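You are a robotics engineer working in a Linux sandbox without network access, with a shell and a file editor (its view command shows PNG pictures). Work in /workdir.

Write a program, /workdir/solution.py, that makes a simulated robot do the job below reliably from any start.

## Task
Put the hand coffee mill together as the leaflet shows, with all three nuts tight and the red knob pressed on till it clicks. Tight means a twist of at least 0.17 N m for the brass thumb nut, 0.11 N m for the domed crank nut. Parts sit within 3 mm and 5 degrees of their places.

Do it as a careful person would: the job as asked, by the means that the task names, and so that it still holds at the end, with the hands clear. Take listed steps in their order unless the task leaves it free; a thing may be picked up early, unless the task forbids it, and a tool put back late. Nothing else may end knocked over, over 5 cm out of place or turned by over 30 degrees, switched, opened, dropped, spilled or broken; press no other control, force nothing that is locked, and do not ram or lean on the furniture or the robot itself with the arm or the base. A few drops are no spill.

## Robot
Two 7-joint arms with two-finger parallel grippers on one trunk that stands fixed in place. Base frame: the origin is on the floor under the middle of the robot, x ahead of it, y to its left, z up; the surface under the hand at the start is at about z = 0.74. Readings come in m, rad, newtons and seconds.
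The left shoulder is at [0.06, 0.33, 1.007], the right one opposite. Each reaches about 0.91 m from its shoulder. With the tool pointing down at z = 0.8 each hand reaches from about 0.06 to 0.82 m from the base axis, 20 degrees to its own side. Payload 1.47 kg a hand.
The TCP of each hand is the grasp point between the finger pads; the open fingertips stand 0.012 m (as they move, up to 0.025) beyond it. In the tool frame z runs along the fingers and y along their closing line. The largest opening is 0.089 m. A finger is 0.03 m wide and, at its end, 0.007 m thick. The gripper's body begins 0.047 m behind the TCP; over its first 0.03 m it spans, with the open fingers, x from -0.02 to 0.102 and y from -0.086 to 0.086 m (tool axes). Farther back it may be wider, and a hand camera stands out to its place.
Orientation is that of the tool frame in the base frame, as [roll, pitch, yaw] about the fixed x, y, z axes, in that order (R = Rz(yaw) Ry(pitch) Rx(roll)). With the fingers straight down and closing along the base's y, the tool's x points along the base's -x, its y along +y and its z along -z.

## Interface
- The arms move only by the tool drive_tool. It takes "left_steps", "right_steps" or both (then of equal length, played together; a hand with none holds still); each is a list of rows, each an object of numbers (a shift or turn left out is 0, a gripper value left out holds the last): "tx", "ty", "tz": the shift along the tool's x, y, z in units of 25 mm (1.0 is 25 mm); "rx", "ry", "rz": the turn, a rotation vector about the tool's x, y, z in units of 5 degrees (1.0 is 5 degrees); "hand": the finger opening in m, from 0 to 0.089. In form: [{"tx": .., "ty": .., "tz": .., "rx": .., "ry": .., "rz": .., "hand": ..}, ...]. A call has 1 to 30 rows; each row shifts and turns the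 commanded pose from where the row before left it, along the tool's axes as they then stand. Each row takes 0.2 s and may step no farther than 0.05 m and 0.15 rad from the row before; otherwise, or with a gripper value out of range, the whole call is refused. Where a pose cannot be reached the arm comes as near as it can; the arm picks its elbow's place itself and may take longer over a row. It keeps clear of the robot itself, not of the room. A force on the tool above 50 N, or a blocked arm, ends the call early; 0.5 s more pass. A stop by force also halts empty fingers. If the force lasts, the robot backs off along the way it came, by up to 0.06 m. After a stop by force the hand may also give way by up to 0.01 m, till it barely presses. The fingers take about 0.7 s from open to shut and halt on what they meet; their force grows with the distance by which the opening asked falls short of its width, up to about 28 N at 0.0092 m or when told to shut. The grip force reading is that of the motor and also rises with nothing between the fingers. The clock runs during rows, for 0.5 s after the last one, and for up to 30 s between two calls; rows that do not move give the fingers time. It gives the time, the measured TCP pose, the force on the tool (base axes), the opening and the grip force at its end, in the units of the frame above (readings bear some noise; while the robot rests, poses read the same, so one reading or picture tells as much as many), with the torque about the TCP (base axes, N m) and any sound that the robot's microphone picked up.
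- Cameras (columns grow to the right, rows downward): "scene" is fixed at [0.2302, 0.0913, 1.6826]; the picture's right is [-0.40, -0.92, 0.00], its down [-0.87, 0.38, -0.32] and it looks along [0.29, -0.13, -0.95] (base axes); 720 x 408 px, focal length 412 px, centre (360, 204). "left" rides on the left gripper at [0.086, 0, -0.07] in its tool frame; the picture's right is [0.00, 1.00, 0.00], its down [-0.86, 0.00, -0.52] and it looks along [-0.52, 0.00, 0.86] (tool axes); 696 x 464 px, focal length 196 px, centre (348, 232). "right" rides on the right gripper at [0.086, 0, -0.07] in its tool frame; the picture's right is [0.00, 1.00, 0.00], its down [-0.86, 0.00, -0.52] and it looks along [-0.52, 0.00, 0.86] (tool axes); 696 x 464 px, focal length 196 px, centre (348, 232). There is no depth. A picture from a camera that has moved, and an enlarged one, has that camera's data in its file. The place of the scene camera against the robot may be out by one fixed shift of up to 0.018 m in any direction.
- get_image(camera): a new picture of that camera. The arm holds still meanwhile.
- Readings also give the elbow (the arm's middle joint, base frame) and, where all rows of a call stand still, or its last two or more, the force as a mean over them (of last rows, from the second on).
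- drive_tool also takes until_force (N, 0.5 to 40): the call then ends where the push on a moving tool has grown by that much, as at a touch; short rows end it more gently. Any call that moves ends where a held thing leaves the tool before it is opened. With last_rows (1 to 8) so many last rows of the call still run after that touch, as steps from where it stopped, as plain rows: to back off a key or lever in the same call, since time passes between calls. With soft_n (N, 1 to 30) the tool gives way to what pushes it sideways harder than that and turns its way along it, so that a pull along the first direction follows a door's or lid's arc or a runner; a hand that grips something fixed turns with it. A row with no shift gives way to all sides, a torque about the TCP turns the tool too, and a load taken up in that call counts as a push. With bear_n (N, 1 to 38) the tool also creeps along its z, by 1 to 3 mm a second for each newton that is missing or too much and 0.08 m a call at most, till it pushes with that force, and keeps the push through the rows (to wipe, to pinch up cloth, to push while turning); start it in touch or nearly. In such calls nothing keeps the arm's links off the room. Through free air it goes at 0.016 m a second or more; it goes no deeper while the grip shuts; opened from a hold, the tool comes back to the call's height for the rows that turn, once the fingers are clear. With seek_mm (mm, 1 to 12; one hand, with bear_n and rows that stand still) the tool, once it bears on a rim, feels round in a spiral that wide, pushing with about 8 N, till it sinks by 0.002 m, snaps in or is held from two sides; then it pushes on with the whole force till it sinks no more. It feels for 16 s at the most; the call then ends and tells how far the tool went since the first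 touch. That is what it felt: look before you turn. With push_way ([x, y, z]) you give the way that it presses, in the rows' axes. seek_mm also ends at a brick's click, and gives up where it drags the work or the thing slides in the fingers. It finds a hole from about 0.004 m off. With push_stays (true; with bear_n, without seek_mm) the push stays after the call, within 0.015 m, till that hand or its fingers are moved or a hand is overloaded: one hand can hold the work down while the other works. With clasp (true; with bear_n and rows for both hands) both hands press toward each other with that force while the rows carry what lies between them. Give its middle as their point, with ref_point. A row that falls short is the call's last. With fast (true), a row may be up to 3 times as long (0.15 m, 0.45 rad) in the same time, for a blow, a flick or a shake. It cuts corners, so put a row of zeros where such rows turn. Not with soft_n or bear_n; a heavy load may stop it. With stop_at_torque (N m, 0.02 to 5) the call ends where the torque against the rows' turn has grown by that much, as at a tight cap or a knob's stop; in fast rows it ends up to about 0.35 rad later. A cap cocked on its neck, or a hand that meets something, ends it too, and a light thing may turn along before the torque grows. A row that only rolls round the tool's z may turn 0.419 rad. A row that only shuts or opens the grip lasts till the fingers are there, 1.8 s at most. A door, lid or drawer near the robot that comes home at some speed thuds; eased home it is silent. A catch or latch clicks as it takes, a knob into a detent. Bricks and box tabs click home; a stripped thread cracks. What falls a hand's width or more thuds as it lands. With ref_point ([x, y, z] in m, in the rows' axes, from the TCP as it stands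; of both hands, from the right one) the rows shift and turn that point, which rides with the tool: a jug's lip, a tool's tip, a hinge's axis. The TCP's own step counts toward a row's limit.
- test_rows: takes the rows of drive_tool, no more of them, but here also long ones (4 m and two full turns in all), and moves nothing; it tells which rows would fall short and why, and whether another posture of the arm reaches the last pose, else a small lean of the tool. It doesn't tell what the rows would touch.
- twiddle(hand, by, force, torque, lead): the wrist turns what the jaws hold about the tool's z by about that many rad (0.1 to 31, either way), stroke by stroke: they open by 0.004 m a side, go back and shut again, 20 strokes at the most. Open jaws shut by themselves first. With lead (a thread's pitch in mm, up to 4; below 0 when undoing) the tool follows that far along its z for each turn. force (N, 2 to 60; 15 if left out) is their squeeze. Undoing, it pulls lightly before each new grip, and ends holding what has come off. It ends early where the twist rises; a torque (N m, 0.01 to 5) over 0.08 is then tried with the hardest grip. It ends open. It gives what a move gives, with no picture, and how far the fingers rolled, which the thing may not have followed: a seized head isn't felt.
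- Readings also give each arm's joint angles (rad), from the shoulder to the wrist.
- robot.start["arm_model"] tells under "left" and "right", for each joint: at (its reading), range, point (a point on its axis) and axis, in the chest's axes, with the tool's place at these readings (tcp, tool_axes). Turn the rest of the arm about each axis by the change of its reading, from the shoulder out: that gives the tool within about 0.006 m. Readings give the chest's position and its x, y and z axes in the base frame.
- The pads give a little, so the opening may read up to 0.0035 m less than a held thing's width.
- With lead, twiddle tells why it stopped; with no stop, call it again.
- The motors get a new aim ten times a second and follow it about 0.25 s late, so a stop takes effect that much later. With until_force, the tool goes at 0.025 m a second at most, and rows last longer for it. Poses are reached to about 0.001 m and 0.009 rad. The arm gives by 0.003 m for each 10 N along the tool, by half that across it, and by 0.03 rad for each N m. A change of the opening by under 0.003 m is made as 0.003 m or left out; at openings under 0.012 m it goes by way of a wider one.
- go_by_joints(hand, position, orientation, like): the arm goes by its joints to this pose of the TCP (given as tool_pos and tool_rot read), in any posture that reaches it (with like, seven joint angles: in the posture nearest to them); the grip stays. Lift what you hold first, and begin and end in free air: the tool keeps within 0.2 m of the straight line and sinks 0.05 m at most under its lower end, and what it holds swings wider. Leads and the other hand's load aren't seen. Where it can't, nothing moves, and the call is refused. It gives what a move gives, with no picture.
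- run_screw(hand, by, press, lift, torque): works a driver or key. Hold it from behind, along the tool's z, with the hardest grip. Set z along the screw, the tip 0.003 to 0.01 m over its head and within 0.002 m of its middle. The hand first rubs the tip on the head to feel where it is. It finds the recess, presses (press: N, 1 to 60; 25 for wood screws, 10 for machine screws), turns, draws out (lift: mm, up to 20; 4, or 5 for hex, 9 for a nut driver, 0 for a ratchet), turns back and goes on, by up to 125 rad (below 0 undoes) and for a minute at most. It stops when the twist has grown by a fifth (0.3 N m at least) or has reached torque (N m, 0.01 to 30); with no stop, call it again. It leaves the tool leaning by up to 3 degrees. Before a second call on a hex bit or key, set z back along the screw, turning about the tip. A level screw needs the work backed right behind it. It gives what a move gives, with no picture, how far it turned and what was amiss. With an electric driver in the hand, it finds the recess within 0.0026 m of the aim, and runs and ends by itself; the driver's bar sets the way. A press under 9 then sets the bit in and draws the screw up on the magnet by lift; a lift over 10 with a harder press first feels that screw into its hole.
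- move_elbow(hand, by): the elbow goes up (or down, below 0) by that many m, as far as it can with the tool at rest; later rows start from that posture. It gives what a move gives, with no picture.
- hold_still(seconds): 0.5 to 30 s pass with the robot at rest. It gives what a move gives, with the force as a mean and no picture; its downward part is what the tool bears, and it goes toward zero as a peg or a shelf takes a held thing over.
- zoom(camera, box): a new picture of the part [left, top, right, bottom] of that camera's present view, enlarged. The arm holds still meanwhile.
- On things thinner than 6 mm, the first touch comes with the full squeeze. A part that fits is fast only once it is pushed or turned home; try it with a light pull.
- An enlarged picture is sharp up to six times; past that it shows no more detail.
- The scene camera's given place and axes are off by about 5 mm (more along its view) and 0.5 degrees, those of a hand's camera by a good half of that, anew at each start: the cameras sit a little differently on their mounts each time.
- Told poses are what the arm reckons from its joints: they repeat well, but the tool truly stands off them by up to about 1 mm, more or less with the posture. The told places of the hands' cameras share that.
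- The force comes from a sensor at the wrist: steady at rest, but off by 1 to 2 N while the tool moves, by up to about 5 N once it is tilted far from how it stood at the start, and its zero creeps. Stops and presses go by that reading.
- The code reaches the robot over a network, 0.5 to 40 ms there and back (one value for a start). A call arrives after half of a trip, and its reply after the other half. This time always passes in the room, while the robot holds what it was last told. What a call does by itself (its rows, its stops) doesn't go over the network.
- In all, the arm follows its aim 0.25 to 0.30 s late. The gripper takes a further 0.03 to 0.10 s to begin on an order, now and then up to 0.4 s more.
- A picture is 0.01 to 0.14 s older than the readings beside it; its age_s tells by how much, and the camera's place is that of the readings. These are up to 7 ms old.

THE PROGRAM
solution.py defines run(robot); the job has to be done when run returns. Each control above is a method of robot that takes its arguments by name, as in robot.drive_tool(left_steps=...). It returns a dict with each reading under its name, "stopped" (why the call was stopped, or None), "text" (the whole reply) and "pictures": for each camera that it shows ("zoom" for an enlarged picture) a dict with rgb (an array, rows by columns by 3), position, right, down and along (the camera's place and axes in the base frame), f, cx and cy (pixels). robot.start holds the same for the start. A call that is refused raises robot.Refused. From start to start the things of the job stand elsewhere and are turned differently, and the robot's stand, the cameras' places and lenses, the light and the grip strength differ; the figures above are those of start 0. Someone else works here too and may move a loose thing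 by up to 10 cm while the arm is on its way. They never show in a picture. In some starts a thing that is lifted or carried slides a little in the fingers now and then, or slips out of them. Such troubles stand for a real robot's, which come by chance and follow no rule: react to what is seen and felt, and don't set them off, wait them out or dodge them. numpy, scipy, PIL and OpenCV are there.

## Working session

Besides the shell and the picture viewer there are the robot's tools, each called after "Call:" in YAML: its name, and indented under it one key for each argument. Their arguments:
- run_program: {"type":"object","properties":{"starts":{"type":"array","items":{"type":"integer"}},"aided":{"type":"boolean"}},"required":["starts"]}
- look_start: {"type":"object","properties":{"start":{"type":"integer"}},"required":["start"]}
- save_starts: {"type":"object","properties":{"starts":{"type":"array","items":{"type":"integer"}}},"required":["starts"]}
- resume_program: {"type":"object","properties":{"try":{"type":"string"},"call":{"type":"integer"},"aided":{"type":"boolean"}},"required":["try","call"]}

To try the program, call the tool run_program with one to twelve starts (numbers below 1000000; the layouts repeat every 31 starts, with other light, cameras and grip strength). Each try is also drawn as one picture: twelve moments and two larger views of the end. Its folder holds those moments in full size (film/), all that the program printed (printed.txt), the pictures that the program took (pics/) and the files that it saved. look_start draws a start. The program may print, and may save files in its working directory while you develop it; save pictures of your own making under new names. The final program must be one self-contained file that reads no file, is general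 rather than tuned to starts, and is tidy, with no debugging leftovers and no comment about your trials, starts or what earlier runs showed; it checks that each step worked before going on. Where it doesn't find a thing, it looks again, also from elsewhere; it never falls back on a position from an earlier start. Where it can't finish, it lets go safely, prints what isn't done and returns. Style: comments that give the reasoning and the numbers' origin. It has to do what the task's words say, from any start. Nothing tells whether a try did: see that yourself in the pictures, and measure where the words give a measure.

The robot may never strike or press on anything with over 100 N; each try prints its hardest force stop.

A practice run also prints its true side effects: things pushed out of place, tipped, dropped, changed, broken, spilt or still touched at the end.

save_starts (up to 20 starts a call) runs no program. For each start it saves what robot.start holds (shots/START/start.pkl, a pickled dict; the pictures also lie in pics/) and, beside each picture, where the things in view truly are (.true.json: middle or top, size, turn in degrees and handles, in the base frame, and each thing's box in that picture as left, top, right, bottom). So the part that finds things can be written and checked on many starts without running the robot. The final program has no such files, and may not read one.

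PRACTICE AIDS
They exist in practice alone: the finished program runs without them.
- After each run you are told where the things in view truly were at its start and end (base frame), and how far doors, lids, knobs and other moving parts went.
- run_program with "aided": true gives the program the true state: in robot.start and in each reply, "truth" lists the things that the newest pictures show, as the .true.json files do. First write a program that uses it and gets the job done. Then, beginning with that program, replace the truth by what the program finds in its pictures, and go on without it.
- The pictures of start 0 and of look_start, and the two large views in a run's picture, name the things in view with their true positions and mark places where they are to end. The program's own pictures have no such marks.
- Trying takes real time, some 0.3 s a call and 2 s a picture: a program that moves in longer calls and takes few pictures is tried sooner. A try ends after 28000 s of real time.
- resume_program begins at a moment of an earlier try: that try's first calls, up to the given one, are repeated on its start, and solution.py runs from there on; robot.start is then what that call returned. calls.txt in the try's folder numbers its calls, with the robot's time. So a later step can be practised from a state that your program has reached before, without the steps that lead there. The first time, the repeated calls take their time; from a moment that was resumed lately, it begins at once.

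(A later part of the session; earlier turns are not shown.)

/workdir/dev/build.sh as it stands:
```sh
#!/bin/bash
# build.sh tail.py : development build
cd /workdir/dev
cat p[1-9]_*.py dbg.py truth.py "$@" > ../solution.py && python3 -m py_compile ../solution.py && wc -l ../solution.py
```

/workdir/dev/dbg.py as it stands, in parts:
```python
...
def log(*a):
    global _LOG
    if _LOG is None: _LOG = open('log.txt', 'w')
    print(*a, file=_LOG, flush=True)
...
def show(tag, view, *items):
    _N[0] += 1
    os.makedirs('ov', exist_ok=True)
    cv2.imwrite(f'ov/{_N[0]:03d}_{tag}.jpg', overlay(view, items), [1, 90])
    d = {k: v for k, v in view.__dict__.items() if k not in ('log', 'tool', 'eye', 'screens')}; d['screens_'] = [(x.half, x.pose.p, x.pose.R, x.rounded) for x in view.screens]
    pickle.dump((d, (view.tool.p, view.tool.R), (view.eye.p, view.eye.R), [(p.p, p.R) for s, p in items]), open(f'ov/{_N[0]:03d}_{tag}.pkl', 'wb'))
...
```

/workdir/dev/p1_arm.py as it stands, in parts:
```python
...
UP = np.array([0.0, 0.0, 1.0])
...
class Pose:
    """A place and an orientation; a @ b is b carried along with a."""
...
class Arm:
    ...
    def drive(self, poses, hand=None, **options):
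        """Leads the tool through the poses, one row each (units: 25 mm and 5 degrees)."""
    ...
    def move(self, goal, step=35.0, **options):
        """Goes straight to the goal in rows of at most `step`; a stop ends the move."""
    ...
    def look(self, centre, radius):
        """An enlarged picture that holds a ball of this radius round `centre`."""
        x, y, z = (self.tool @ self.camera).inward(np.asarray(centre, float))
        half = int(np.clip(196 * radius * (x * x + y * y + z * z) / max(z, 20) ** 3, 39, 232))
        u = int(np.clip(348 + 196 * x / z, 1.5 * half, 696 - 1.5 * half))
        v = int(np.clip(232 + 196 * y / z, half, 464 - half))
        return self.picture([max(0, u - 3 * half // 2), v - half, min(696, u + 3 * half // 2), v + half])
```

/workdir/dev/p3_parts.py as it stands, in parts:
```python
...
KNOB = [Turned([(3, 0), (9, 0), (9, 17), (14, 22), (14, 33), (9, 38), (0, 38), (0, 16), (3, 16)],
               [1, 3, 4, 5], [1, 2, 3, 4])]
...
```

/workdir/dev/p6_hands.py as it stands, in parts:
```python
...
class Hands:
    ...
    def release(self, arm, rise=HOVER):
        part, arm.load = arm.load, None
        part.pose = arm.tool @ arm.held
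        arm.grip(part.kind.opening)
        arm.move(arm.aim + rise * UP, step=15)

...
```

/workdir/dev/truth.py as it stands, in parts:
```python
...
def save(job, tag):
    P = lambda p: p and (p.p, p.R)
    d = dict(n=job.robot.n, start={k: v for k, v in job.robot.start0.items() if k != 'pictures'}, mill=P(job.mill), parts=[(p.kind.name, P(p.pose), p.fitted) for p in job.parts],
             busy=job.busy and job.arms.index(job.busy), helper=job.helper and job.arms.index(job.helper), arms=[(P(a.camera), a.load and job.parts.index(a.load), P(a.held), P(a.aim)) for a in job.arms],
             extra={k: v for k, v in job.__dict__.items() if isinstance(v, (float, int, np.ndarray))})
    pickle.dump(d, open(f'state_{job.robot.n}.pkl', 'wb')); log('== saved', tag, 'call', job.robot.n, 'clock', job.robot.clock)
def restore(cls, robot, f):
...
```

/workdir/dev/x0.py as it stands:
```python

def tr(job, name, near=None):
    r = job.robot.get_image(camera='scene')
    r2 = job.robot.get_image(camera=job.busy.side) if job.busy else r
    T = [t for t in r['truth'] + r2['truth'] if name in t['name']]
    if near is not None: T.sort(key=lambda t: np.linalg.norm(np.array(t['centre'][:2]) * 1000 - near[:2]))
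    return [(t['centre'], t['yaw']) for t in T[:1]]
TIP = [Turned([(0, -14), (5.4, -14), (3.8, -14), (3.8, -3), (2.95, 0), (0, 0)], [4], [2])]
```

```bash
cd /workdir/dev; cat x1.py; cat x3.py; cat x4.py; cat off.py lay.py mont.py
```

```text
class X(Hands):
    def get(self, kind): return [p for p in self.parts if p.kind is kind and not p.fitted][0]
    def at(self, z, x=0, y=0, yaw=0): return self.mill @ Pose([x, y, z], yawed(yaw))
    def stack(self):
        return BOX + [Moved(piece, self.mill.inverse() @ part.pose) for part in self.parts if part.fitted for piece in part.kind.shape]
    def shift_mill(self, pose):
        for part in self.parts:
            if part.fitted: part.pose = pose @ self.mill.inverse() @ part.pose
        self.mill = pose
    def locate(self, view, search=5):
        pose, sup = fit([view], self.stack(), self.mill, [3, 3, 0, 0, 0, 0.02], search=search)
        log('mill', pose.p, pose.p - self.mill.p, np.degrees(pose.yaw), sup); show('mill', view, (self.stack(), pose))
        self.shift_mill(pose)
    def hover(self, part, seat, rise):
        goals = part.kind.alike(self.mill @ seat)
        for k in range(2):
            plan = self.plan(part, goals, rise * UP)
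            arm = plan[0]
            try:
                self.pick(part, *plan); break
            except Trouble as e:
                log('TROUBLE', e); arm.grip(part.kind.opening); arm.move(arm.aim + 150 * UP)
                T = self.robot.get_image(camera=arm.side)['truth']
                part.pose = [true_part(t) for t in T if NAMES.get(t['name']) is part.kind][0].pose
        self.gauge(arm, arm.look((arm.tool @ arm.held).p, part.kind.radius + 5))
        cost, q = rate(arm, [g @ arm.held.inverse() for g in goals], part.kind.opening, self.solids(arm, part), rise * UP)
        seat = self.mill.inverse() @ goals[cost.argmin()]
        tool = self.mill @ seat @ arm.held.inverse()
        F = level_frame(tool); out = F[:, 0] * np.sign(F[:, 0] @ tool.R[:, 0])
        back = part.kind.width / 2 + 25
        self.travel(arm, tool + (rise + 8) * UP - back * out, q[cost.argmin()])
        view = arm.look((arm.tool @ arm.held).p + back / 2 * out, 55)
        self.gauge(arm, view)
        view.screens = [s.at(arm.tool @ arm.held) for s in part.kind.hull]
        self.locate(view)
        return arm, seat, view
    def put(self, part, seat, rise, depth, miss=0):
        arm, seat, view = self.hover(part, seat, rise)
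        self.lower(arm, part, seat, rise, depth, miss)
    def lower(self, arm, part, seat, rise, depth, miss=0):
        goal = self.mill @ seat
        tool = goal @ arm.held.inverse() + [miss, 0, 0]
        arm.move(tool + rise * UP); arm.move(tool + (depth + 3) * UP, step=4, until_force=5)
        save(self, 'above ' + part.kind.name)
        arm.move(tool + -4 * UP, step=2, until_force=3)
        log('seat', part.kind.name, self.mill.inward((arm.tool @ arm.held).p), (arm.tool @ arm.held).p - goal.p)
        if (arm.tool @ arm.held).p[2] - goal.p[2] > 2:
            arm.drive([arm.aim] * 3, bear_n=8, seek_mm=4, push_way=list(map(float, -UP @ arm.tool.R)))
            log('seat', part.kind.name, self.mill.inward((arm.tool @ arm.held).p), (arm.tool @ arm.held).p - goal.p)
        self.release(arm, rise + 10); part.fitted = True; part.pose = goal
        view = arm.look(part.pose.p, 45)
        p2, sup = fit([view], part.kind.shape, part.pose, [2, 2, 2, 0, 0, 0.02])
        log('after', self.mill.inward(p2.p), sup); show('after', view, (part.kind.shape, p2))
        save(self, part.kind.name)
def fixcam(job):
    T = pickle.load(open('/workdir/dev/camtruth.pkl', 'rb'))
    for arm in job.arms:
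        t = Pose(*T[0, arm.side]); tip = np.array([0, 0, 15.]); d = unit(tip - arm.camera.p)
        c = arm.camera.turned(spin_of(t.R @ arm.camera.R.T), tip)
        arm.camera = c + d * ((t.p - c.p) @ t.R[:, 2]) / (d @ t.R[:, 2])

def run(robot):
    job = restore(X, robot, '/workdir/runs/030_start0/state_541.pkl')
    part = job.get(knob); cr = [p for p in job.parts if p.kind is crank][0]
    cr.pose = Pose(job.at(159.5).p, yawed(deg(-97)))
    goals = knob.alike(cr.pose @ Pose([80, 0, 10]))
    plan = job.plan(part, goals, 30 * UP, deg([80, 70, 90]))
    arm = plan[0]; job.pick(part, *plan)
    show('held', arm.look((arm.tool @ arm.held).outward(20 * UP), 30), (KNOB, arm.tool @ arm.held))
    cost, q = rate(arm, [g @ arm.held.inverse() for g in goals], 38, job.solids(arm, part), 30 * UP); log(cost)
    goal = goals[cost.argmin()]; tool = goal @ arm.held.inverse(); out = level_frame(tool)[:, 0]; out *= np.sign(out @ tool.R[:, 2])
    views = []
    for k, w in enumerate((30 * UP - 45 * out, 35 * UP)):
        if k == 0: job.travel(arm, tool + w, q[cost.argmin()])
        else: arm.move(tool + w)
        views.append(arm.look(goal.p + w / 2 + 20 * UP, 45)); job.gauge(arm, views[-1])
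        views[-1].screens = [s.at(arm.tool @ arm.held) for s in knob.hull]
        p, sup = fit(views[-1:], CRANK[1:], cr.pose, [3, 3, 0, 0, 0, 0.03], search=6, pivot=(80, 0, 0)); log('pin', p.outward(np.array([80, 0, 10.])), sup); show('pin', views[-1], (CRANK, p))
    p, sup = fit(views, CRANK[1:], p, [3, 3, 2, 0, 0, 0.03], pivot=(80, 0, 0)); log('pin', p.outward(np.array([80, 0, 10.])), sup)
    goal = Pose(p.outward(np.array([80, 0, 10.])), goal.R); tool = goal @ arm.held.inverse()
    arm.move(tool + 30 * UP); arm.move(tool + 20 * UP, step=4, until_force=4)
    job.goal = goal.p
    save(job, 'above pin')
    arm.move(tool - 4 * UP, step=2, until_force=3); log('touch', (arm.tool @ arm.held).p - goal.p)
    show('touch', arm.look(goal.p + 15 * UP, 30))
    save(job, 'on pin')

def run(robot):
    job = X(Spy(robot)); from_truth(job, robot.start['truth'] + [dict(name='coffee mill box', centre=[.71, 0, 0])])
    job.calibrate()
    part = min([p for p in job.parts if p.kind in (bush, collar, ring, thumb_nut)], key=lambda p: np.linalg.norm(p.pose.p[:2] - [470, 0]) + 60 * (p.kind is not bush))
    log(part.kind.name, part.pose.p); print(part.kind.name)
    for arm in job.arms[::-1]:
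        R = attitude(0, deg(30)); c = part.pose.p + part.kind.height * UP
        first = True
        for h, d in ((140, 45), (260, 80)):
            for dx, dy in ((-1, 0), (0.5, 0), (0, 1), (0, -1)):
                g = Pose(c + [dx * d, dy * d, h] - R @ arm.camera.p, R)
                if first: job.travel(arm, g); arm.grip(88); first = False
                else: arm.move(g)
                v = arm.look(c, 30)
                p, sup = fit([v], part.kind.shape, part.pose, [9, 9, 0, 0, 0, 0], search=6)
                log(arm.side, p.p, sup); show(arm.side, v, (part.kind.shape, p))
import sys,glob,json
sys.path.insert(0,'/workdir/dev')
exec(''.join(open(f).read() for f in sorted(glob.glob('/workdir/dev/p[1-9]_*.py'))+['/workdir/dev/dbg.py','/workdir/dev/truth.py']))
import lay
log=print
class Fake:
    def __init__(s,n): s.start=pickle.load(open(f'/workdir/shots/{n}/start.pkl','rb'))
def rim(view, pose, r, z, at=(0,0), reach=1.2, quiet=False, arc=None):
    """circle fit in the plane z of the part frame"""
    c=np.array([at[0],at[1],z],float); a=np.linspace(0,2*np.pi,120,endpoint=False)
    for rc in np.geomspace(reach,0.25,8):
        d=np.c_[np.cos(a),np.sin(a),0*a]; P=pose.outward(c+r*d); T=np.c_[-np.sin(a),np.cos(a),0*a]@pose.R.T
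        ok=view.shows(P); sc=view.f/view.eye.inward(P)[:,2].mean()
        uv,n=view.normals(P,T); off,st=view.nearest_edges(uv,n,max(rc*sc,1.5))
        J=np.array([((view.project(P+1e-3*m)-uv)*n).sum(1)*1e3/sc for m in (pose.R[:,0],pose.R[:,1],d@pose.R.T)]).T
        x=robust_step(J,off/sc,ok*(st>0.015)*1.0,rc/2.5,np.zeros(3),[5,5,5]); c[:2]+=x[:2]; r+=x[2]
    e=pose.inward(view.eye.p)-c
    if not quiet: print(f'  z{z} r {r:.2f} centre {c[:2]} eye {e} inl {np.mean(ok*(st>0.015)*(abs(off/sc)<.12)):.2f}')
    return c,r,e
def V(run,n): return load_view(glob.glob(f'/workdir/runs/{run}_*/ov/{n:03d}_*.pkl')[0] if isinstance(run,str) else glob.glob(f'/workdir/runs/{run:03d}_*/ov/{n:03d}_*.pkl')[0])
def crop(view,c,half,size=400,items=(),gain=1.4):
    u=view.project(np.array(c,float)); sc=view.f/view.eye.inward(np.array(c,float))[2]; k=size/(2*half*sc)
    M=np.array([[k,0,size/2-k*u[0]],[0,k,size/2-k*u[1]]]); im=cv2.warpAffine(cv2.convertScaleAbs(view.rgb[...,::-1],alpha=gain),M,(size,size),flags=cv2.INTER_CUBIC)
    for j,(sh,p) in enumerate(items):
        for w in view.project(edges_in(view,sh,p)[0]):
            w=M@[*w,1]; cv2.circle(im,(int(w[0]*16),int(w[1]*16)),16,((0,255,0),(255,0,255))[j%2],-1,cv2.LINE_AA,4)
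    return im
def sheet(ims,cols,f='/tmp/m1.png'):
    ims=ims+[ims[0]*0]*(-len(ims)%cols); cv2.imwrite(f,np.vstack([np.hstack(ims[i:i+cols]) for i in range(0,len(ims),cols)]))
def tri(views, pose, r, z, at=(0,0), reach=1.0):
    A=[];b=[];R=[]
    for v in views:
        c,rr,e=rim(v,pose,r,z,at,reach,True); d=unit(e); M=np.eye(3)-np.outer(d,d); A.append(M); b.append(M@c); R.append((rr,e[2]))
    x=np.linalg.lstsq(np.vstack(A),np.concatenate(b),rcond=None)[0]
    print('  tri',x,'r',np.array([rr*(1-(x[2]-z)/h) for rr,h in R]),'res',np.array([np.linalg.norm(M@x-y) for M,y in zip(A,b)])); return x
def V2(run,n):
    """start-0 view of the old runs with the parallax-corrected camera"""
    v,P=V(run,n); T=pickle.load(open('/workdir/dev/camtruth.pkl','rb'))
    side='left' if v.tool.inward(v.eye.p)[0]<85 else 'right'
    old=v.eye; v.eye=v.tool@Pose(*T[0,side])
    return v,[Pose(p.p+(lambda q:(lambda d:v.eye.p+d*(q[2]-v.eye.p[2])/d[2]-q)(v.eye.R@old.inward(q)))(p.p+20*UP),p.R) for p in P]
import json,glob,numpy as np
K={'grounds drawer':'Dr','ring burr':'Ri','burr spindle':'Sp','bean hopper':'Ho','white bearing bush':'Bu','wooden hopper cover':'Cv','brass spacer collar':'Cl','crank arm':'Cr','brass thumb nut':'Tn','domed crank nut':'Dn','red crank knob':'Kn'}
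def things(s):
    T={}
    for c in ('scene','left','right'):
        for t in json.load(open(f'/workdir/shots/{s}/pics/000_{c}.true.json'))['things']:
            T[(t['name'],tuple(t['centre']))]=t
    return list(T.values())
def boxpos(T):
    box=[t for t in T if t['name']=='coffee mill box']
    if box: return np.array(box[0]['centre'][:2])*1000+[10,0]
    hw=sorted([t['centre'][:2] for t in T if t['name']=='black handwheel'])
    if len(hw)==3: return np.array(hw[0])*1000-[-172,283]
    sp=[t for t in T if t['name']=='burr spindle'][0]
    return np.array(sp['centre'][:2])*1000-[73,-205]
if __name__=='__main__':
  for s in range(16):
    T=things(s); b=boxpos(T)
    out=[]
    for t in T:
        p=np.array(t['centre'][:2])*1000-b
        k=K.get(t['name'])
        if k: out.append(f"{k}({p[0]:.0f},{p[1]:.0f}"+(f",{t['yaw']:.0f}" if k in('Dr','Cr','Kn','Ho') else '')+")")
    print(s,b,' '.join(out))
import sys
from PIL import Image, ImageDraw
# mont.py out cols width files...
out,cols,w=sys.argv[1],int(sys.argv[2]),int(sys.argv[3]); fs=sys.argv[4:]
ims=[Image.open(f).convert('RGB') for f in fs]
ims=[i.resize((w,int(i.size[1]*w/i.size[0])),Image.LANCZOS) for i in ims]
h=max(i.size[1] for i in ims)
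m=Image.new('RGB',(cols*w,h*((len(ims)+cols-1)//cols)))
d=ImageDraw.Draw(m)
for k,i in enumerate(ims):
    m.paste(i,((k%cols)*w,(k//cols)*h)); d.text(((k%cols)*w+3,(k//cols)*h+3),fs[k].split('/')[-1][:-4],fill=(255,255,0))
m.save(out)
```

View /tmp/m1.png

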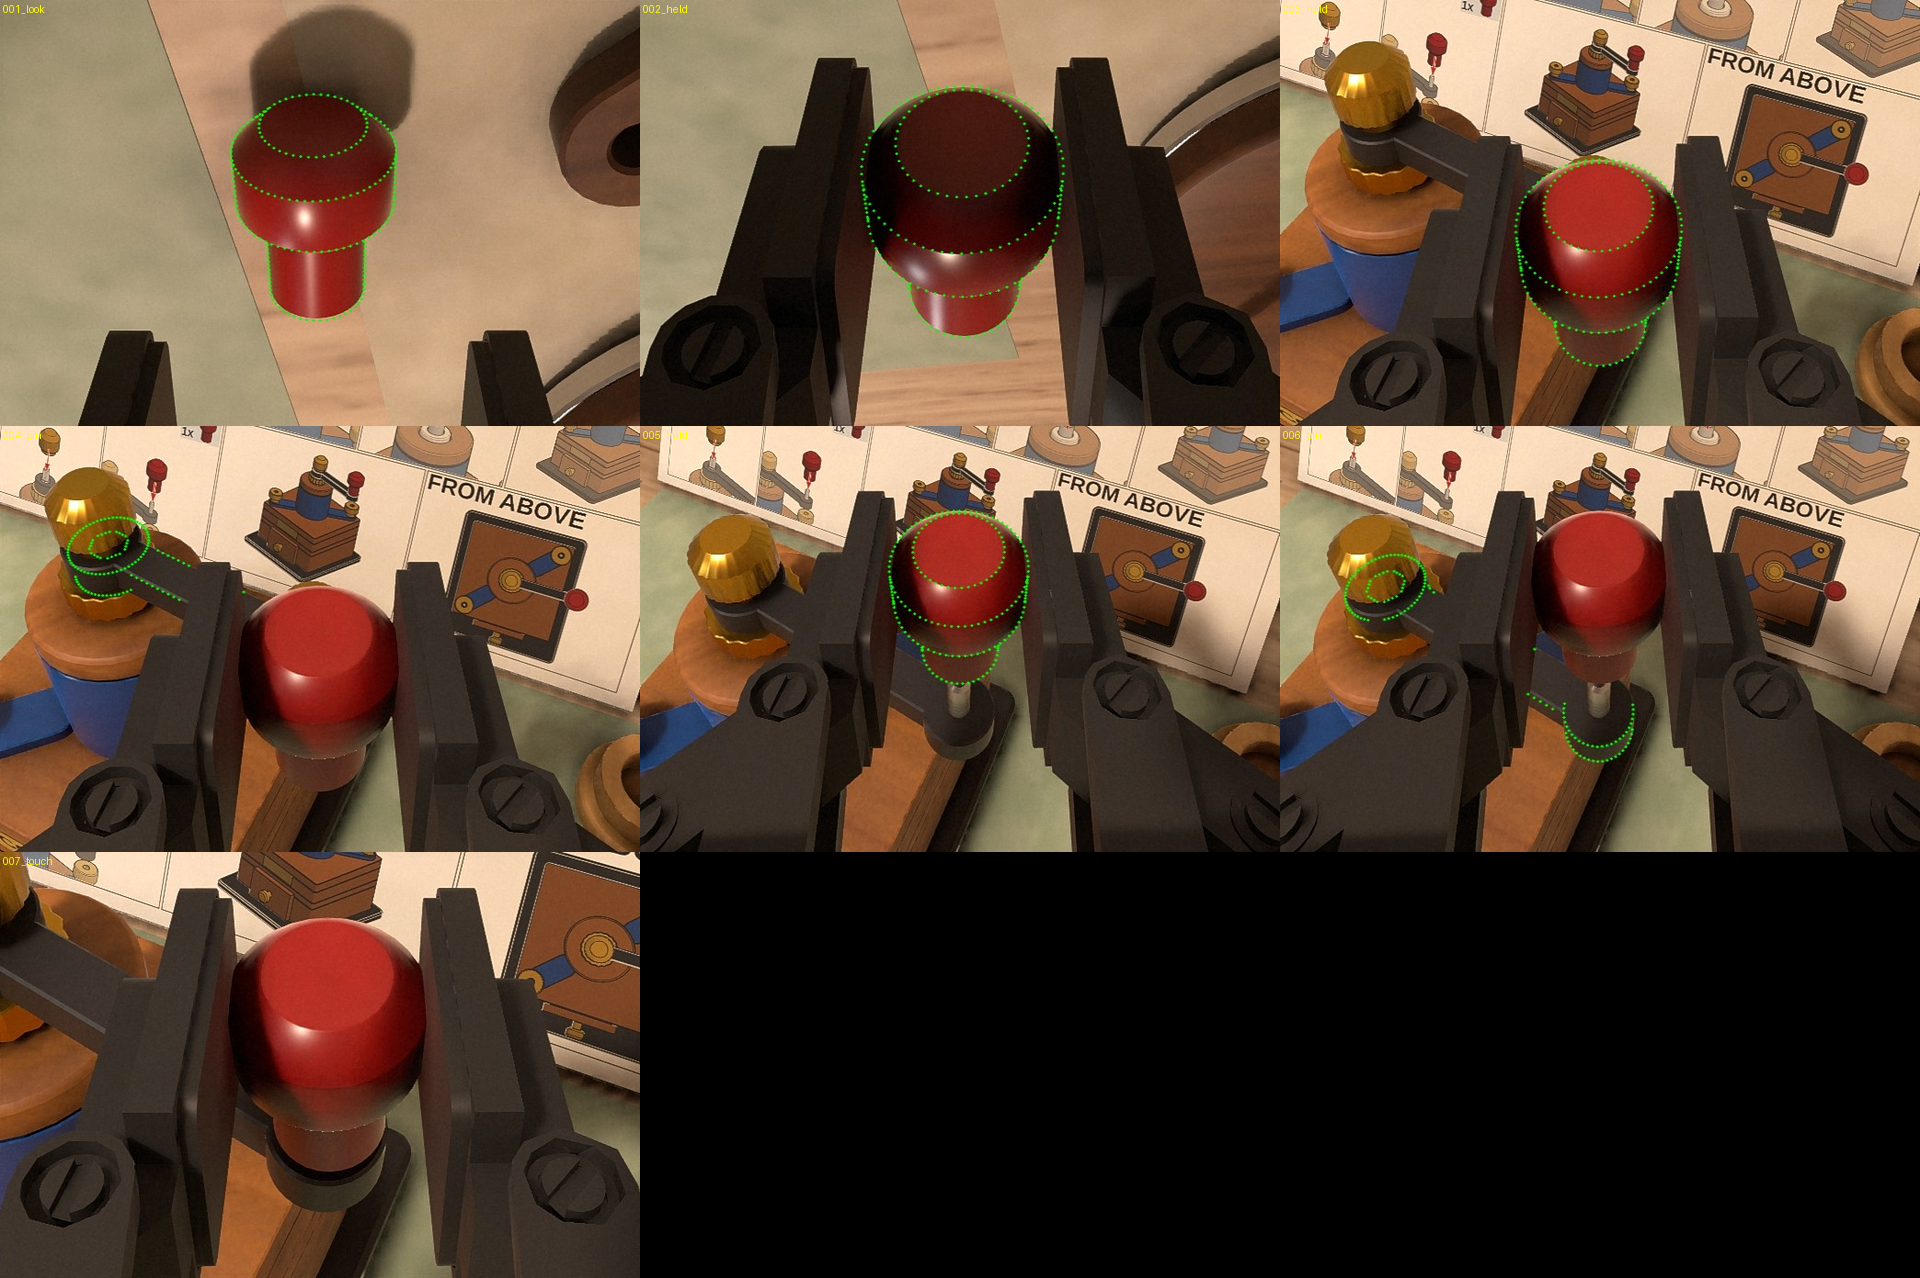

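```bash
cd /workdir; tail -22 runs/031_start0/log.txt | cut -c1-260; cat dev/x2.py; ls runs; du -sh runs; df -h /workdir | tail -1
```

```text
   #543 t812.4 r go_by 0  p[ 672.5 -301.1  830.6] F[0.0, 0.2, 0.4] M[-0.06, -0.02, 0.0] w0.0
   #544 t813.6 r drive 1  p[ 671.8 -301.7  830.4] F[-0.2, 0.2, 0.4] M[-0.06, -0.06, 0.01] w38.1
look knob [ 641.7  -294.84  754.  ] [1.35 0.53 0.  ] -151.29725569691294 0.7005621
   #546 t814.9 r drive 1  p[ 672.7 -300.5  821.1] F[0.1, 0.1, 0.6] M[-0.03, -0.02, -0.01] w38.1
   #547 t817.7 r drive 11 {'until_force': 6} p[ 673.3 -300.6  770.5] F[-0.5, 0.3, 0.5] M[-0.07, -0.1, -0.01] w38.1
   #548 t818.9 r drive 1  p[ 673.3 -300.6  770.6] F[-0.4, 0.2, 0.3] M[-0.05, -0.09, -0.02] w27.5
   #549 t820.4 r drive 5  p[ 672.4 -300.7  830. ] F[-0.4, 0.0, 0.0] M[-0.05, -0.06, -0.01] w27.5
[ inf  inf  inf  inf  inf 2.56 2.24 2.15 2.1   inf 2.5  2.7  2.83 2.28 3.99  inf  inf  inf  inf  inf  inf  inf  inf  inf]
   #551 t825.1 r go_by 0  p[ 586.7 -148.2 1022.1] F[-0.1, 0.5, 0.3] M[-0.04, 0.06, -0.02] w27.5
   #552 t826.7 r go_by 0  p[ 601.  -143.1  972.1] F[-0.1, -0.1, 0.7] M[-0.06, 0.1, 0.0] w27.5
gauge knob [-0.69  0.07 -0.81] [0.75 2.94 0.  ] 0.8433717
pin [ 658.01 -119.26  909.5 ] 0.64895725
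   #554 t827.9 r drive 2  p[ 642.5 -125.3  976.1] F[-0.2, -0.4, 0.7] M[-0.04, 0.1, 0.04] w27.5
gauge knob [-0.12 -0.06 -0.09] [-1.22  1.31  0.  ] 0.8549981
pin [ 658.01 -117.62  909.5 ] 0.58295643
pin [ 657.86 -117.78  910.07] 0.43588528
   #556 t829.0 r drive 1  p[ 641.7 -124.3  972.8] F[0.1, -0.3, 0.6] M[-0.02, 0.08, 0.03] w27.5
   #557 t830.2 r drive 3 {'until_force': 4} p[ 641.7 -124.1  962.8] F[0.0, 0.4, 0.5] M[-0.05, 0.09, -0.07] w27.5
== saved above pin call 557 clock 830.2
   #558 t833.2 r drive 12 {'until_force': 3} p[ 642.6 -125.2  942.5] F[-0.5, -0.4, 1.8] M[-0.04, 0.07, -0.01] w27.5 stopped in row 12 (right hand): TOUCH
touch [ 0.67 -0.71 -0.66]
== saved on pin call 559 clock 833.2

def run(robot):
    job = Hands(Spy(robot)); from_truth(job, robot.start['truth'])
    job.busy = job.arms[0]; arm = job.arms[1]
    for az, P in ((20, [660, -40, 900]), (60, [430, -10, 840])):
        g = Pose(P, attitude(deg(az), deg(30)))
        job.travel(arm, g); cmd = g
        def rep(tag):
            print(f'{tag:10s}', arm.tool.p - cmd.p, (spin_of(arm.tool.R @ cmd.R.T) * 1000).round(0), (arm.q * 1000).round(0))
        def go(d, n=1, z=0, **o):
            nonlocal cmd
            P = [cmd + np.array(d) * (k + 1) / n for k in range(n)]; P += [P[-1]] * z
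            arm.drive(arm.rows(P, cmd), **o); cmd = P[-1]; rep(f'{d}{n},{z}'.replace(' ', ''))
        rep('swing')
        arm.read(job.robot.hold_still(seconds=1)); rep('hold')
        go([0, 0, 0]); go([0, 0, 0], 10)
        go([1, 0, 0]); go([0, 0, 0]); go([-1, 0, 0]); go([0, 1, 0]); go([0, -1, 0], 1, 4); go([0, 0, -.5]); go([0, 0, -.5])
        go([0, 0, -20], 10); go([0, 0, 0], 5); go([0, 0, -3], 3); go([0, 0, -3], 3, until_force=4); go([30, 0, 0]); go([0, 0, 0], 5)
        job.travel(arm, cmd, arm.q); rep('swing')
        cmd = cmd + [0.5, 0, 0]; arm.swing(cmd, arm.q); rep('swing.5')
        cmd = cmd + [0, 0.5, 0]; arm.swing(cmd, arm.q); rep('swing.5')
        go([0, 0, -2], 2); go([0, 0, -2], 2); go([0, 0, 60], 3)
002_start0
003_start0
004_start0
004_start4
005_start0
006_start31
006_start33
006_start34
007_start0
008_start0
009_start0
010_start0
011_start0
012_start0
013_start0
014_start0
015_start0
016_start0
017_start0
018_start0
019_start0
020_start0
021_start0
022_start0
023_start0
023_start1
023_start2
024_start0
025_start0
026_start0
027_start0
028_start0
029_start0
030_start0
031_start0
571M	runs
/dev/vda        252G  2.0G   80G   3% /
```

View /workdir/start0/pics/000_scene.png

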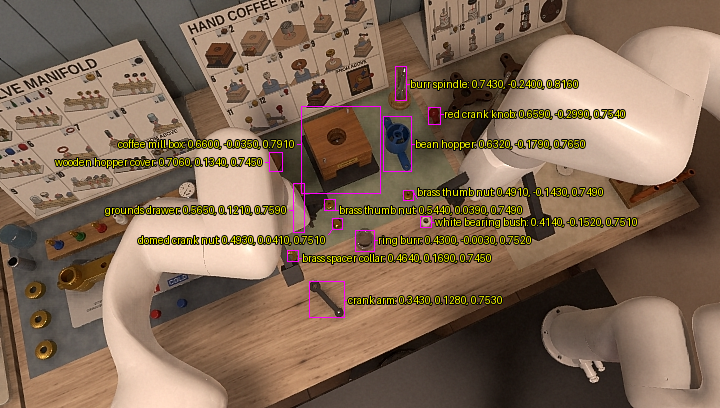

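```bash
cd /workdir/dev; cat > x3.py <<'EOF'

def run(robot):
    job = restore(X, robot, '/workdir/runs/031_start0/state_559.pkl')
    arm = job.arms[1]; goal = job.goal
    for f in (6, 6, 6, 6):
        arm.move(arm.aim - 5 * UP, step=1, until_force=f); log('press', (arm.tool @ arm.held).p - goal, repr(arm.text[-300:]))
        v = arm.look(goal + 15 * UP, 30); show('press', v, (KNOB, arm.tool @ arm.held))
        if 'click' in arm.text: break
    job.release(arm, 0)
    v = arm.look(goal + 15 * UP, 30); show('rel', v, (KNOB, Pose(goal)))
    arm.move(arm.aim + 50 * UP, step=10)
    v = arm.look(goal + 15 * UP, 30); show('rel', v, (KNOB, Pose(goal)))
    save(job, 'knob')
EOF
./build.sh x0.py x1.py x3.py
```

```text
1073 ../solution.py
```

Call:
resume_program:
  try: "031_start0"
  call: 559
  aided: true

```text
start 0: the program ran to its end; ended at 845 s after 13 calls; force stops 0; side effects: none; picture: runs/032_start0/film.png
truly, at the start (base frame, m): grounds drawer middle [0.565, 0.121, 0.759], turned -101.0 degrees; ring burr middle [0.43, -0.003, 0.752], turned 39.0 degrees; burr spindle middle [0.743, -0.24, 0.816], turned -90.0 degrees; bean hopper middle [0.632, -0.179, 0.765], turned -48.0 degrees; white bearing bush middle [0.414, -0.152, 0.751], turned -171.0 degrees; wooden hopper cover middle [0.706, 0.134, 0.745], turned -4.0 degrees; brass spacer collar middle [0.464, 0.169, 0.745], turned 39.0 degrees; crank arm middle [0.343, 0.128, 0.753], turned -159.0 degrees; brass thumb nut middle [0.544, 0.039, 0.749], turned -114.0 degrees; brass thumb nut middle [0.491, -0.143, 0.749], turned -144.0 degrees; domed crank nut middle [0.493, 0.041, 0.751], turned -115.0 degrees; red crank knob middle [0.659, -0.299, 0.754], turned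 169.0 degrees; black handwheel middle [0.498, 0.248, 0.746], turned -90.0 degrees; black handwheel middle [0.574, 0.248, 0.746], turned -90.0 degrees; black handwheel middle [0.65, 0.248, 0.746], turned -90.0 degrees; coffee mill box middle [0.66, -0.035, 0.791], turned -90.0 degrees
truly, at the end (base frame, m): grounds drawer middle [0.565, 0.121, 0.759], turned -101.0 degrees; bean hopper middle [0.667, -0.039, 0.85], turned -91.0 degrees; wooden hopper cover middle [0.667, -0.039, 0.88], turned -36.0 degrees; brass spacer collar middle [0.667, -0.039, 0.894], turned -111.0 degrees; crank arm middle [0.662, -0.079, 0.911], turned -97.0 degrees; brass thumb nut middle [0.62, 0.012, 0.84], turned 150.0 degrees; brass thumb nut middle [0.714, -0.089, 0.84], turned 37.0 degrees; domed crank nut middle [0.667, -0.04, 0.922], turned 78.0 degrees; red crank knob middle [0.657, -0.12, 0.926], turned -157.0 degrees; coffee mill box middle [0.659, -0.038, 0.791], turned -92.0 degrees; spindle rest middle [0.743, -0.24, 0.753], turned -90.0 degrees; coffee mill leaflet middle [0.887, -0.02, 0.873], turned -90.0 degrees; blue index cap middle [0.462, 0.428, 0.747], turned -90.0 degrees; drip tower stand middle [0.533, -0.395, 0.854], turned -90.0 degrees; three-armed plate middle [0.702, -0.405, 0.746], turned -90.0 degrees; red index cap middle [0.462, 0.488, 0.747], turned -90.0 degrees
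```

```bash
cd /workdir; cat runs/032_start0/log.txt | cut -c1-420; python3 dev/mont.py /tmp/m1.png 3 560 runs/032_start0/ov/*.jpg
```

```text
   #560 t835.1 r drive 5 {'until_force': 6} p[ 642.6 -125.6  940.6] F[0.0, -1.5, 3.3] M[-0.04, 0.08, -0.01] w27.5 stopped in row 5 (right hand): TOUCH
press [ 1.03 -0.96 -2.35] "e tool's z of: [5.236, -5.061]\nchest position: [-0.0, -0.0, 1.0069]\nchest axes: [[1.0, 0.0, 0.0001], [0.0, 1.0, 0.0], [-0.0001, 0.0, 1.0]]\nstopped in row 5 (right hand): the force on the tool changed by as much as was asked; the commanded pose now lies on the row's line, as far along as the tool got"
   #562 t837.0 r drive 5 {'until_force': 6} p[ 642.8 -125.5  940.6] F[-0.3, -1.4, 3.5] M[-0.01, 0.04, -0.03] w27.5 stopped in row 5 (right hand): TOUCH
press [ 0.89 -0.88 -2.53] "e tool's z of: [5.236, -5.061]\nchest position: [-0.0, -0.0, 1.0069]\nchest axes: [[1.0, 0.0, 0.0001], [0.0, 1.0, 0.0], [-0.0001, 0.0, 1.0]]\nstopped in row 5 (right hand): the force on the tool changed by as much as was asked; the commanded pose now lies on the row's line, as far along as the tool got"
   #564 t838.7 r drive 5 {'until_force': 6} p[ 642.3 -125.9  939.7] F[-0.7, -3.3, 8.1] M[0.11, 0.0, 0.01] w27.5
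press [ 0.63 -1.11 -3.27] ": 28.2\nright_joint angles: [0.267, 0.59, 0.019, 2.314, -0.129, -1.164, 0.023]\nright_elbow: [0.2589, -0.275, 1.221]\nright joints allow a turn about the tool's z of: [5.236, -5.061]\nchest position: [-0.0001, -0.0001, 1.0069]\nchest axes: [[1.0, 0.0, 0.0002], [0.0, 1.0, 0.0001], [-0.0002, -0.0001, 1.0]]"
   #566 t840.3 r drive 5 {'until_force': 6} p[ 643.8 -126.5  938.4] F[-1.2, -4.7, 12.9] M[0.11, -0.01, -0.03] w28.1
press [ 2.4  -1.67 -4.43] "28.3\nright_joint angles: [0.265, 0.604, 0.019, 2.306, -0.127, -1.176, 0.021]\nright_elbow: [0.262, -0.2741, 1.2181]\nright joints allow a turn about the tool's z of: [5.061, -5.061]\nchest position: [-0.0002, -0.0001, 1.0069]\nchest axes: [[1.0, 0.0, 0.0003], [0.0, 1.0, 0.0001], [-0.0003, -0.0001, 1.0]]"
   #568 t842.6 r drive 1  p[ 643.  -126.2  939.8] F[-0.2, -0.2, 0.8] M[-0.05, 0.11, 0.01] w38.4
   #569 t843.4 r drive 1  p[ 643.1 -126.3  940.1] F[-0.2, -0.2, 0.8] M[-0.05, 0.11, 0.01] w38.4
   #571 t845.0 r drive 5  p[ 643.1 -124.2  979.6] F[-0.3, -0.3, 0.3] M[-0.02, 0.03, 0.01] w38.4
== saved knob call 572 clock 845.0
```

View /tmp/m1.png

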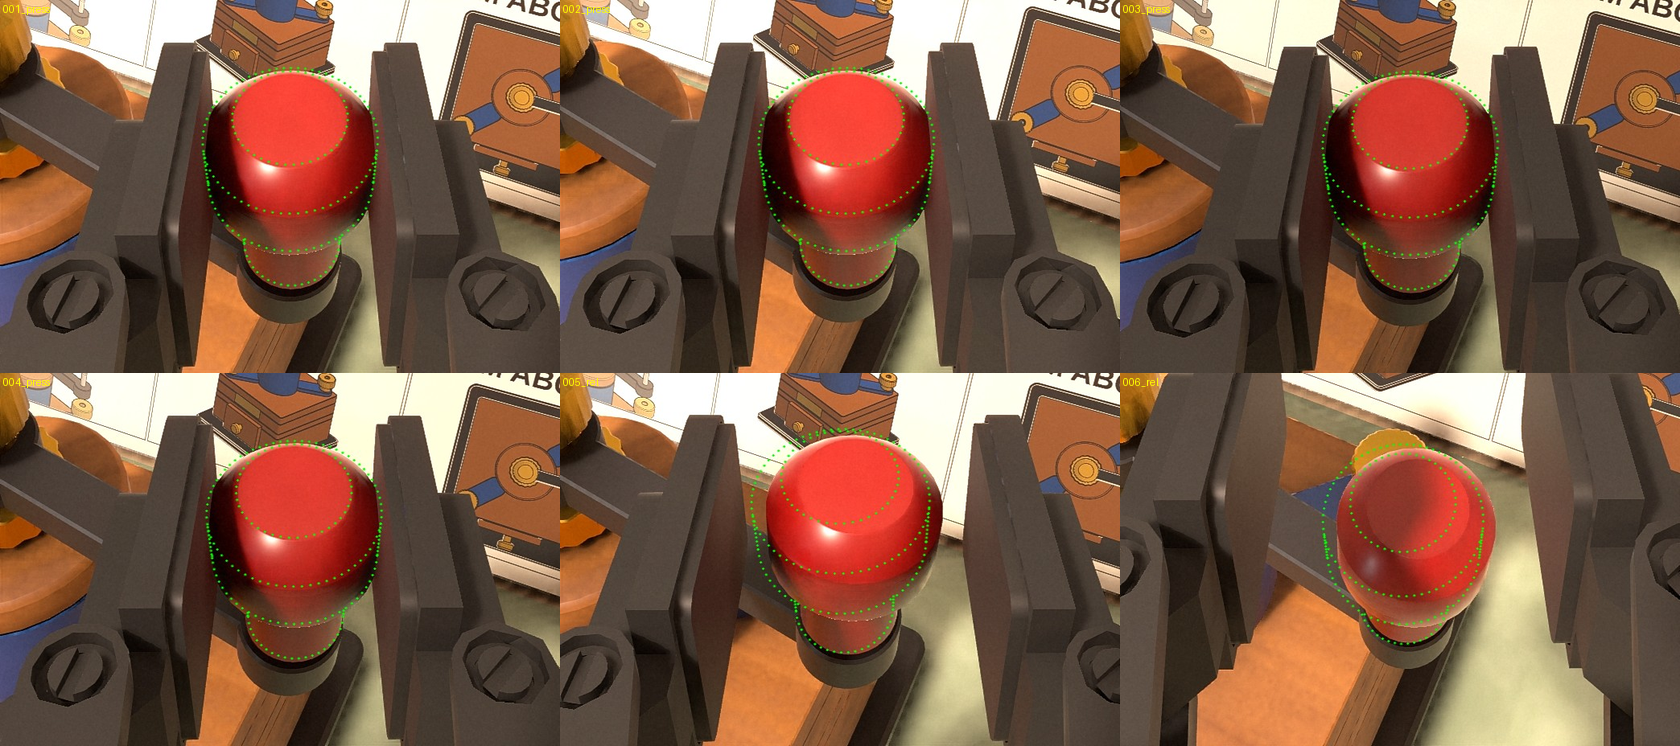

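```bash
cd /workdir/dev; cat > x3.py <<'EOF'

def run(robot):
    job = restore(X, robot, '/workdir/runs/031_start0/state_559.pkl')
    arm = job.arms[1]; goal = job.goal
    for f in (10, 14, 18, 22, 26, 30):
        arm.drive([arm.aim] * 8, bear_n=f, push_way=list(map(float, -UP @ arm.tool.R))); log('press', (arm.tool @ arm.held).p - goal, repr(arm.text[-100:]))
        v = arm.look(goal + 15 * UP, 30); show('press', v, (KNOB, arm.tool @ arm.held))
        if 'click' in arm.text: break
    job.release(arm, 0)
    v = arm.look(goal + 15 * UP, 30); show('rel', v, (KNOB, Pose(goal)))
    arm.move(arm.aim + 50 * UP, step=10)
    v = arm.look(goal + 15 * UP, 30); show('rel', v, (KNOB, Pose(goal)))
    save(job, 'knob')
EOF
./build.sh x0.py x1.py x3.py
```

```text
1073 ../solution.py
```

Call:
resume_program:
  try: "031_start0"
  call: 559
  aided: true

```text
start 0: the program ran to its end; ended at 850 s after 17 calls; force stops 0; side effects: none; picture: runs/033_start0/film.png
truly, at the start (base frame, m): grounds drawer middle [0.565, 0.121, 0.759], turned -101.0 degrees; ring burr middle [0.43, -0.003, 0.752], turned 39.0 degrees; burr spindle middle [0.743, -0.24, 0.816], turned -90.0 degrees; bean hopper middle [0.632, -0.179, 0.765], turned -48.0 degrees; white bearing bush middle [0.414, -0.152, 0.751], turned -171.0 degrees; wooden hopper cover middle [0.706, 0.134, 0.745], turned -4.0 degrees; brass spacer collar middle [0.464, 0.169, 0.745], turned 39.0 degrees; crank arm middle [0.343, 0.128, 0.753], turned -159.0 degrees; brass thumb nut middle [0.544, 0.039, 0.749], turned -114.0 degrees; brass thumb nut middle [0.491, -0.143, 0.749], turned -144.0 degrees; domed crank nut middle [0.493, 0.041, 0.751], turned -115.0 degrees; red crank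 knob middle [0.659, -0.299, 0.754], turned 169.0 degrees; black handwheel middle [0.498, 0.248, 0.746], turned -90.0 degrees; black handwheel middle [0.574, 0.248, 0.746], turned -90.0 degrees; black handwheel middle [0.65, 0.248, 0.746], turned -90.0 degrees; coffee mill box middle [0.66, -0.035, 0.791], turned -90.0 degrees
truly, at the end (base frame, m): grounds drawer middle [0.565, 0.121, 0.759], turned -101.0 degrees; bean hopper middle [0.667, -0.039, 0.85], turned -91.0 degrees; wooden hopper cover middle [0.667, -0.039, 0.88], turned -36.0 degrees; brass spacer collar middle [0.667, -0.039, 0.894], turned -114.0 degrees; crank arm middle [0.66, -0.078, 0.911], turned -101.0 degrees; brass thumb nut middle [0.62, 0.012, 0.84], turned 150.0 degrees; brass thumb nut middle [0.714, -0.089, 0.84], turned 37.0 degrees; domed crank nut middle [0.667, -0.04, 0.922], turned 75.0 degrees; red crank knob middle [0.652, -0.119, 0.925], turned -161.0 degrees; coffee mill box middle [0.659, -0.038, 0.791], turned -92.0 degrees; spindle rest middle [0.743, -0.24, 0.753], turned -90.0 degrees; coffee mill leaflet middle [0.887, -0.02, 0.873], turned -90.0 degrees; drip tower stand middle [0.533, -0.395, 0.854], turned -90.0 degrees; three-armed plate middle [0.702, -0.405, 0.746], turned -90.0 degrees; blue index cap middle [0.462, 0.428, 0.747], turned -90.0 degrees; red index cap middle [0.462, 0.488, 0.747], turned -90.0 degrees
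```

```bash
cd /workdir; cat runs/033_start0/log.txt | cut -c1-520; python3 dev/mont.py /tmp/m1.png 3 560 runs/033_start0/ov/*.jpg
```

```text
   #560 t835.2 r drive 8 {'bear_n': 10, 'push_way': [-0.98, -0.0, 0.18]} p[ 643.  -126.4  939. ] F[-0.3, -2.7, 9.9] M[0.11, 0.03, -0.03] w27.5
press [ 1.71 -1.65 -3.79] 'tion: [-0.0001, -0.0, 1.0069]\nchest axes: [[1.0, 0.0, 0.0002], [0.0, 1.0, 0.0], [-0.0002, 0.0, 1.0]]'
   #562 t837.5 r drive 8 {'bear_n': 14, 'push_way': [-0.99, 0.0, 0.16]} p[ 644.1 -127.1  937.9] F[-1.4, -4.4, 13.5] M[0.11, -0.02, -0.06] w28.1
press [ 2.85 -2.28 -4.85] '0002, -0.0001, 1.0069]\nchest axes: [[1.0, 0.0, 0.0003], [0.0, 1.0, 0.0001], [-0.0003, -0.0001, 1.0]]'
   #564 t839.8 r drive 8 {'bear_n': 18, 'push_way': [-0.99, 0.0, 0.16]} p[ 644.4 -127.6  935.7] F[-1.1, -5.0, 16.8] M[0.13, -0.12, -0.08] w28.1
press [ 3.39 -2.76 -6.93] '0002, -0.0001, 1.0069]\nchest axes: [[1.0, 0.0, 0.0004], [0.0, 1.0, 0.0001], [-0.0004, -0.0001, 1.0]]'
   #566 t842.0 r drive 8 {'bear_n': 22, 'push_way': [-0.99, 0.0, 0.15]} p[ 644.1 -126.9  925.1] F[-0.6, -3.8, 17.1] M[0.16, -0.07, -0.03] w28.1
press [  2.99  -2.   -17.56] 'tion: [-0.0002, -0.0, 1.0069]\nchest axes: [[1.0, 0.0, 0.0004], [0.0, 1.0, 0.0], [-0.0004, 0.0, 1.0]]'
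   #568 t844.2 r drive 8 {'bear_n': 26, 'push_way': [-0.99, 0.0, 0.15]} p[ 644.7 -126.9  924.4] F[-3.2, -5.8, 25.9] M[0.42, -0.05, 0.14] w28.1 heard: snap
press [  3.89  -1.52 -18.  ] '1, 1.0069]\nchest axes: [[1.0, 0.0, 0.0006], [0.0, 1.0, 0.0001], [-0.0006, -0.0001, 1.0]]\nheard: snap'
   #570 t846.5 r drive 8 {'bear_n': 30, 'push_way': [-0.99, 0.01, 0.14]} p[ 644.6 -127.   924.1] F[-4.0, -6.9, 31.1] M[0.51, -0.05, 0.19] w28.1
press [  3.98  -1.49 -18.16] '0007, -0.0001, 1.0069]\nchest axes: [[1.0, 0.0, 0.0008], [0.0, 1.0, 0.0001], [-0.0008, -0.0001, 1.0]]'
   #572 t847.5 r drive 1  p[ 645.8 -125.9  923.6] F[-0.6, -4.9, 29.3] M[0.63, -0.21, 0.15] w38.4
   #573 t848.2 r drive 1  p[ 645.5 -125.6  923.6] F[-1.1, -4.7, 29.3] M[0.63, -0.21, 0.16] w38.4
   #575 t849.9 r drive 5  p[ 643.3 -123.8  951.1] F[0.1, -0.3, 0.7] M[-0.04, 0.09, 0.04] w38.4
== saved knob call 576 clock 849.9
```

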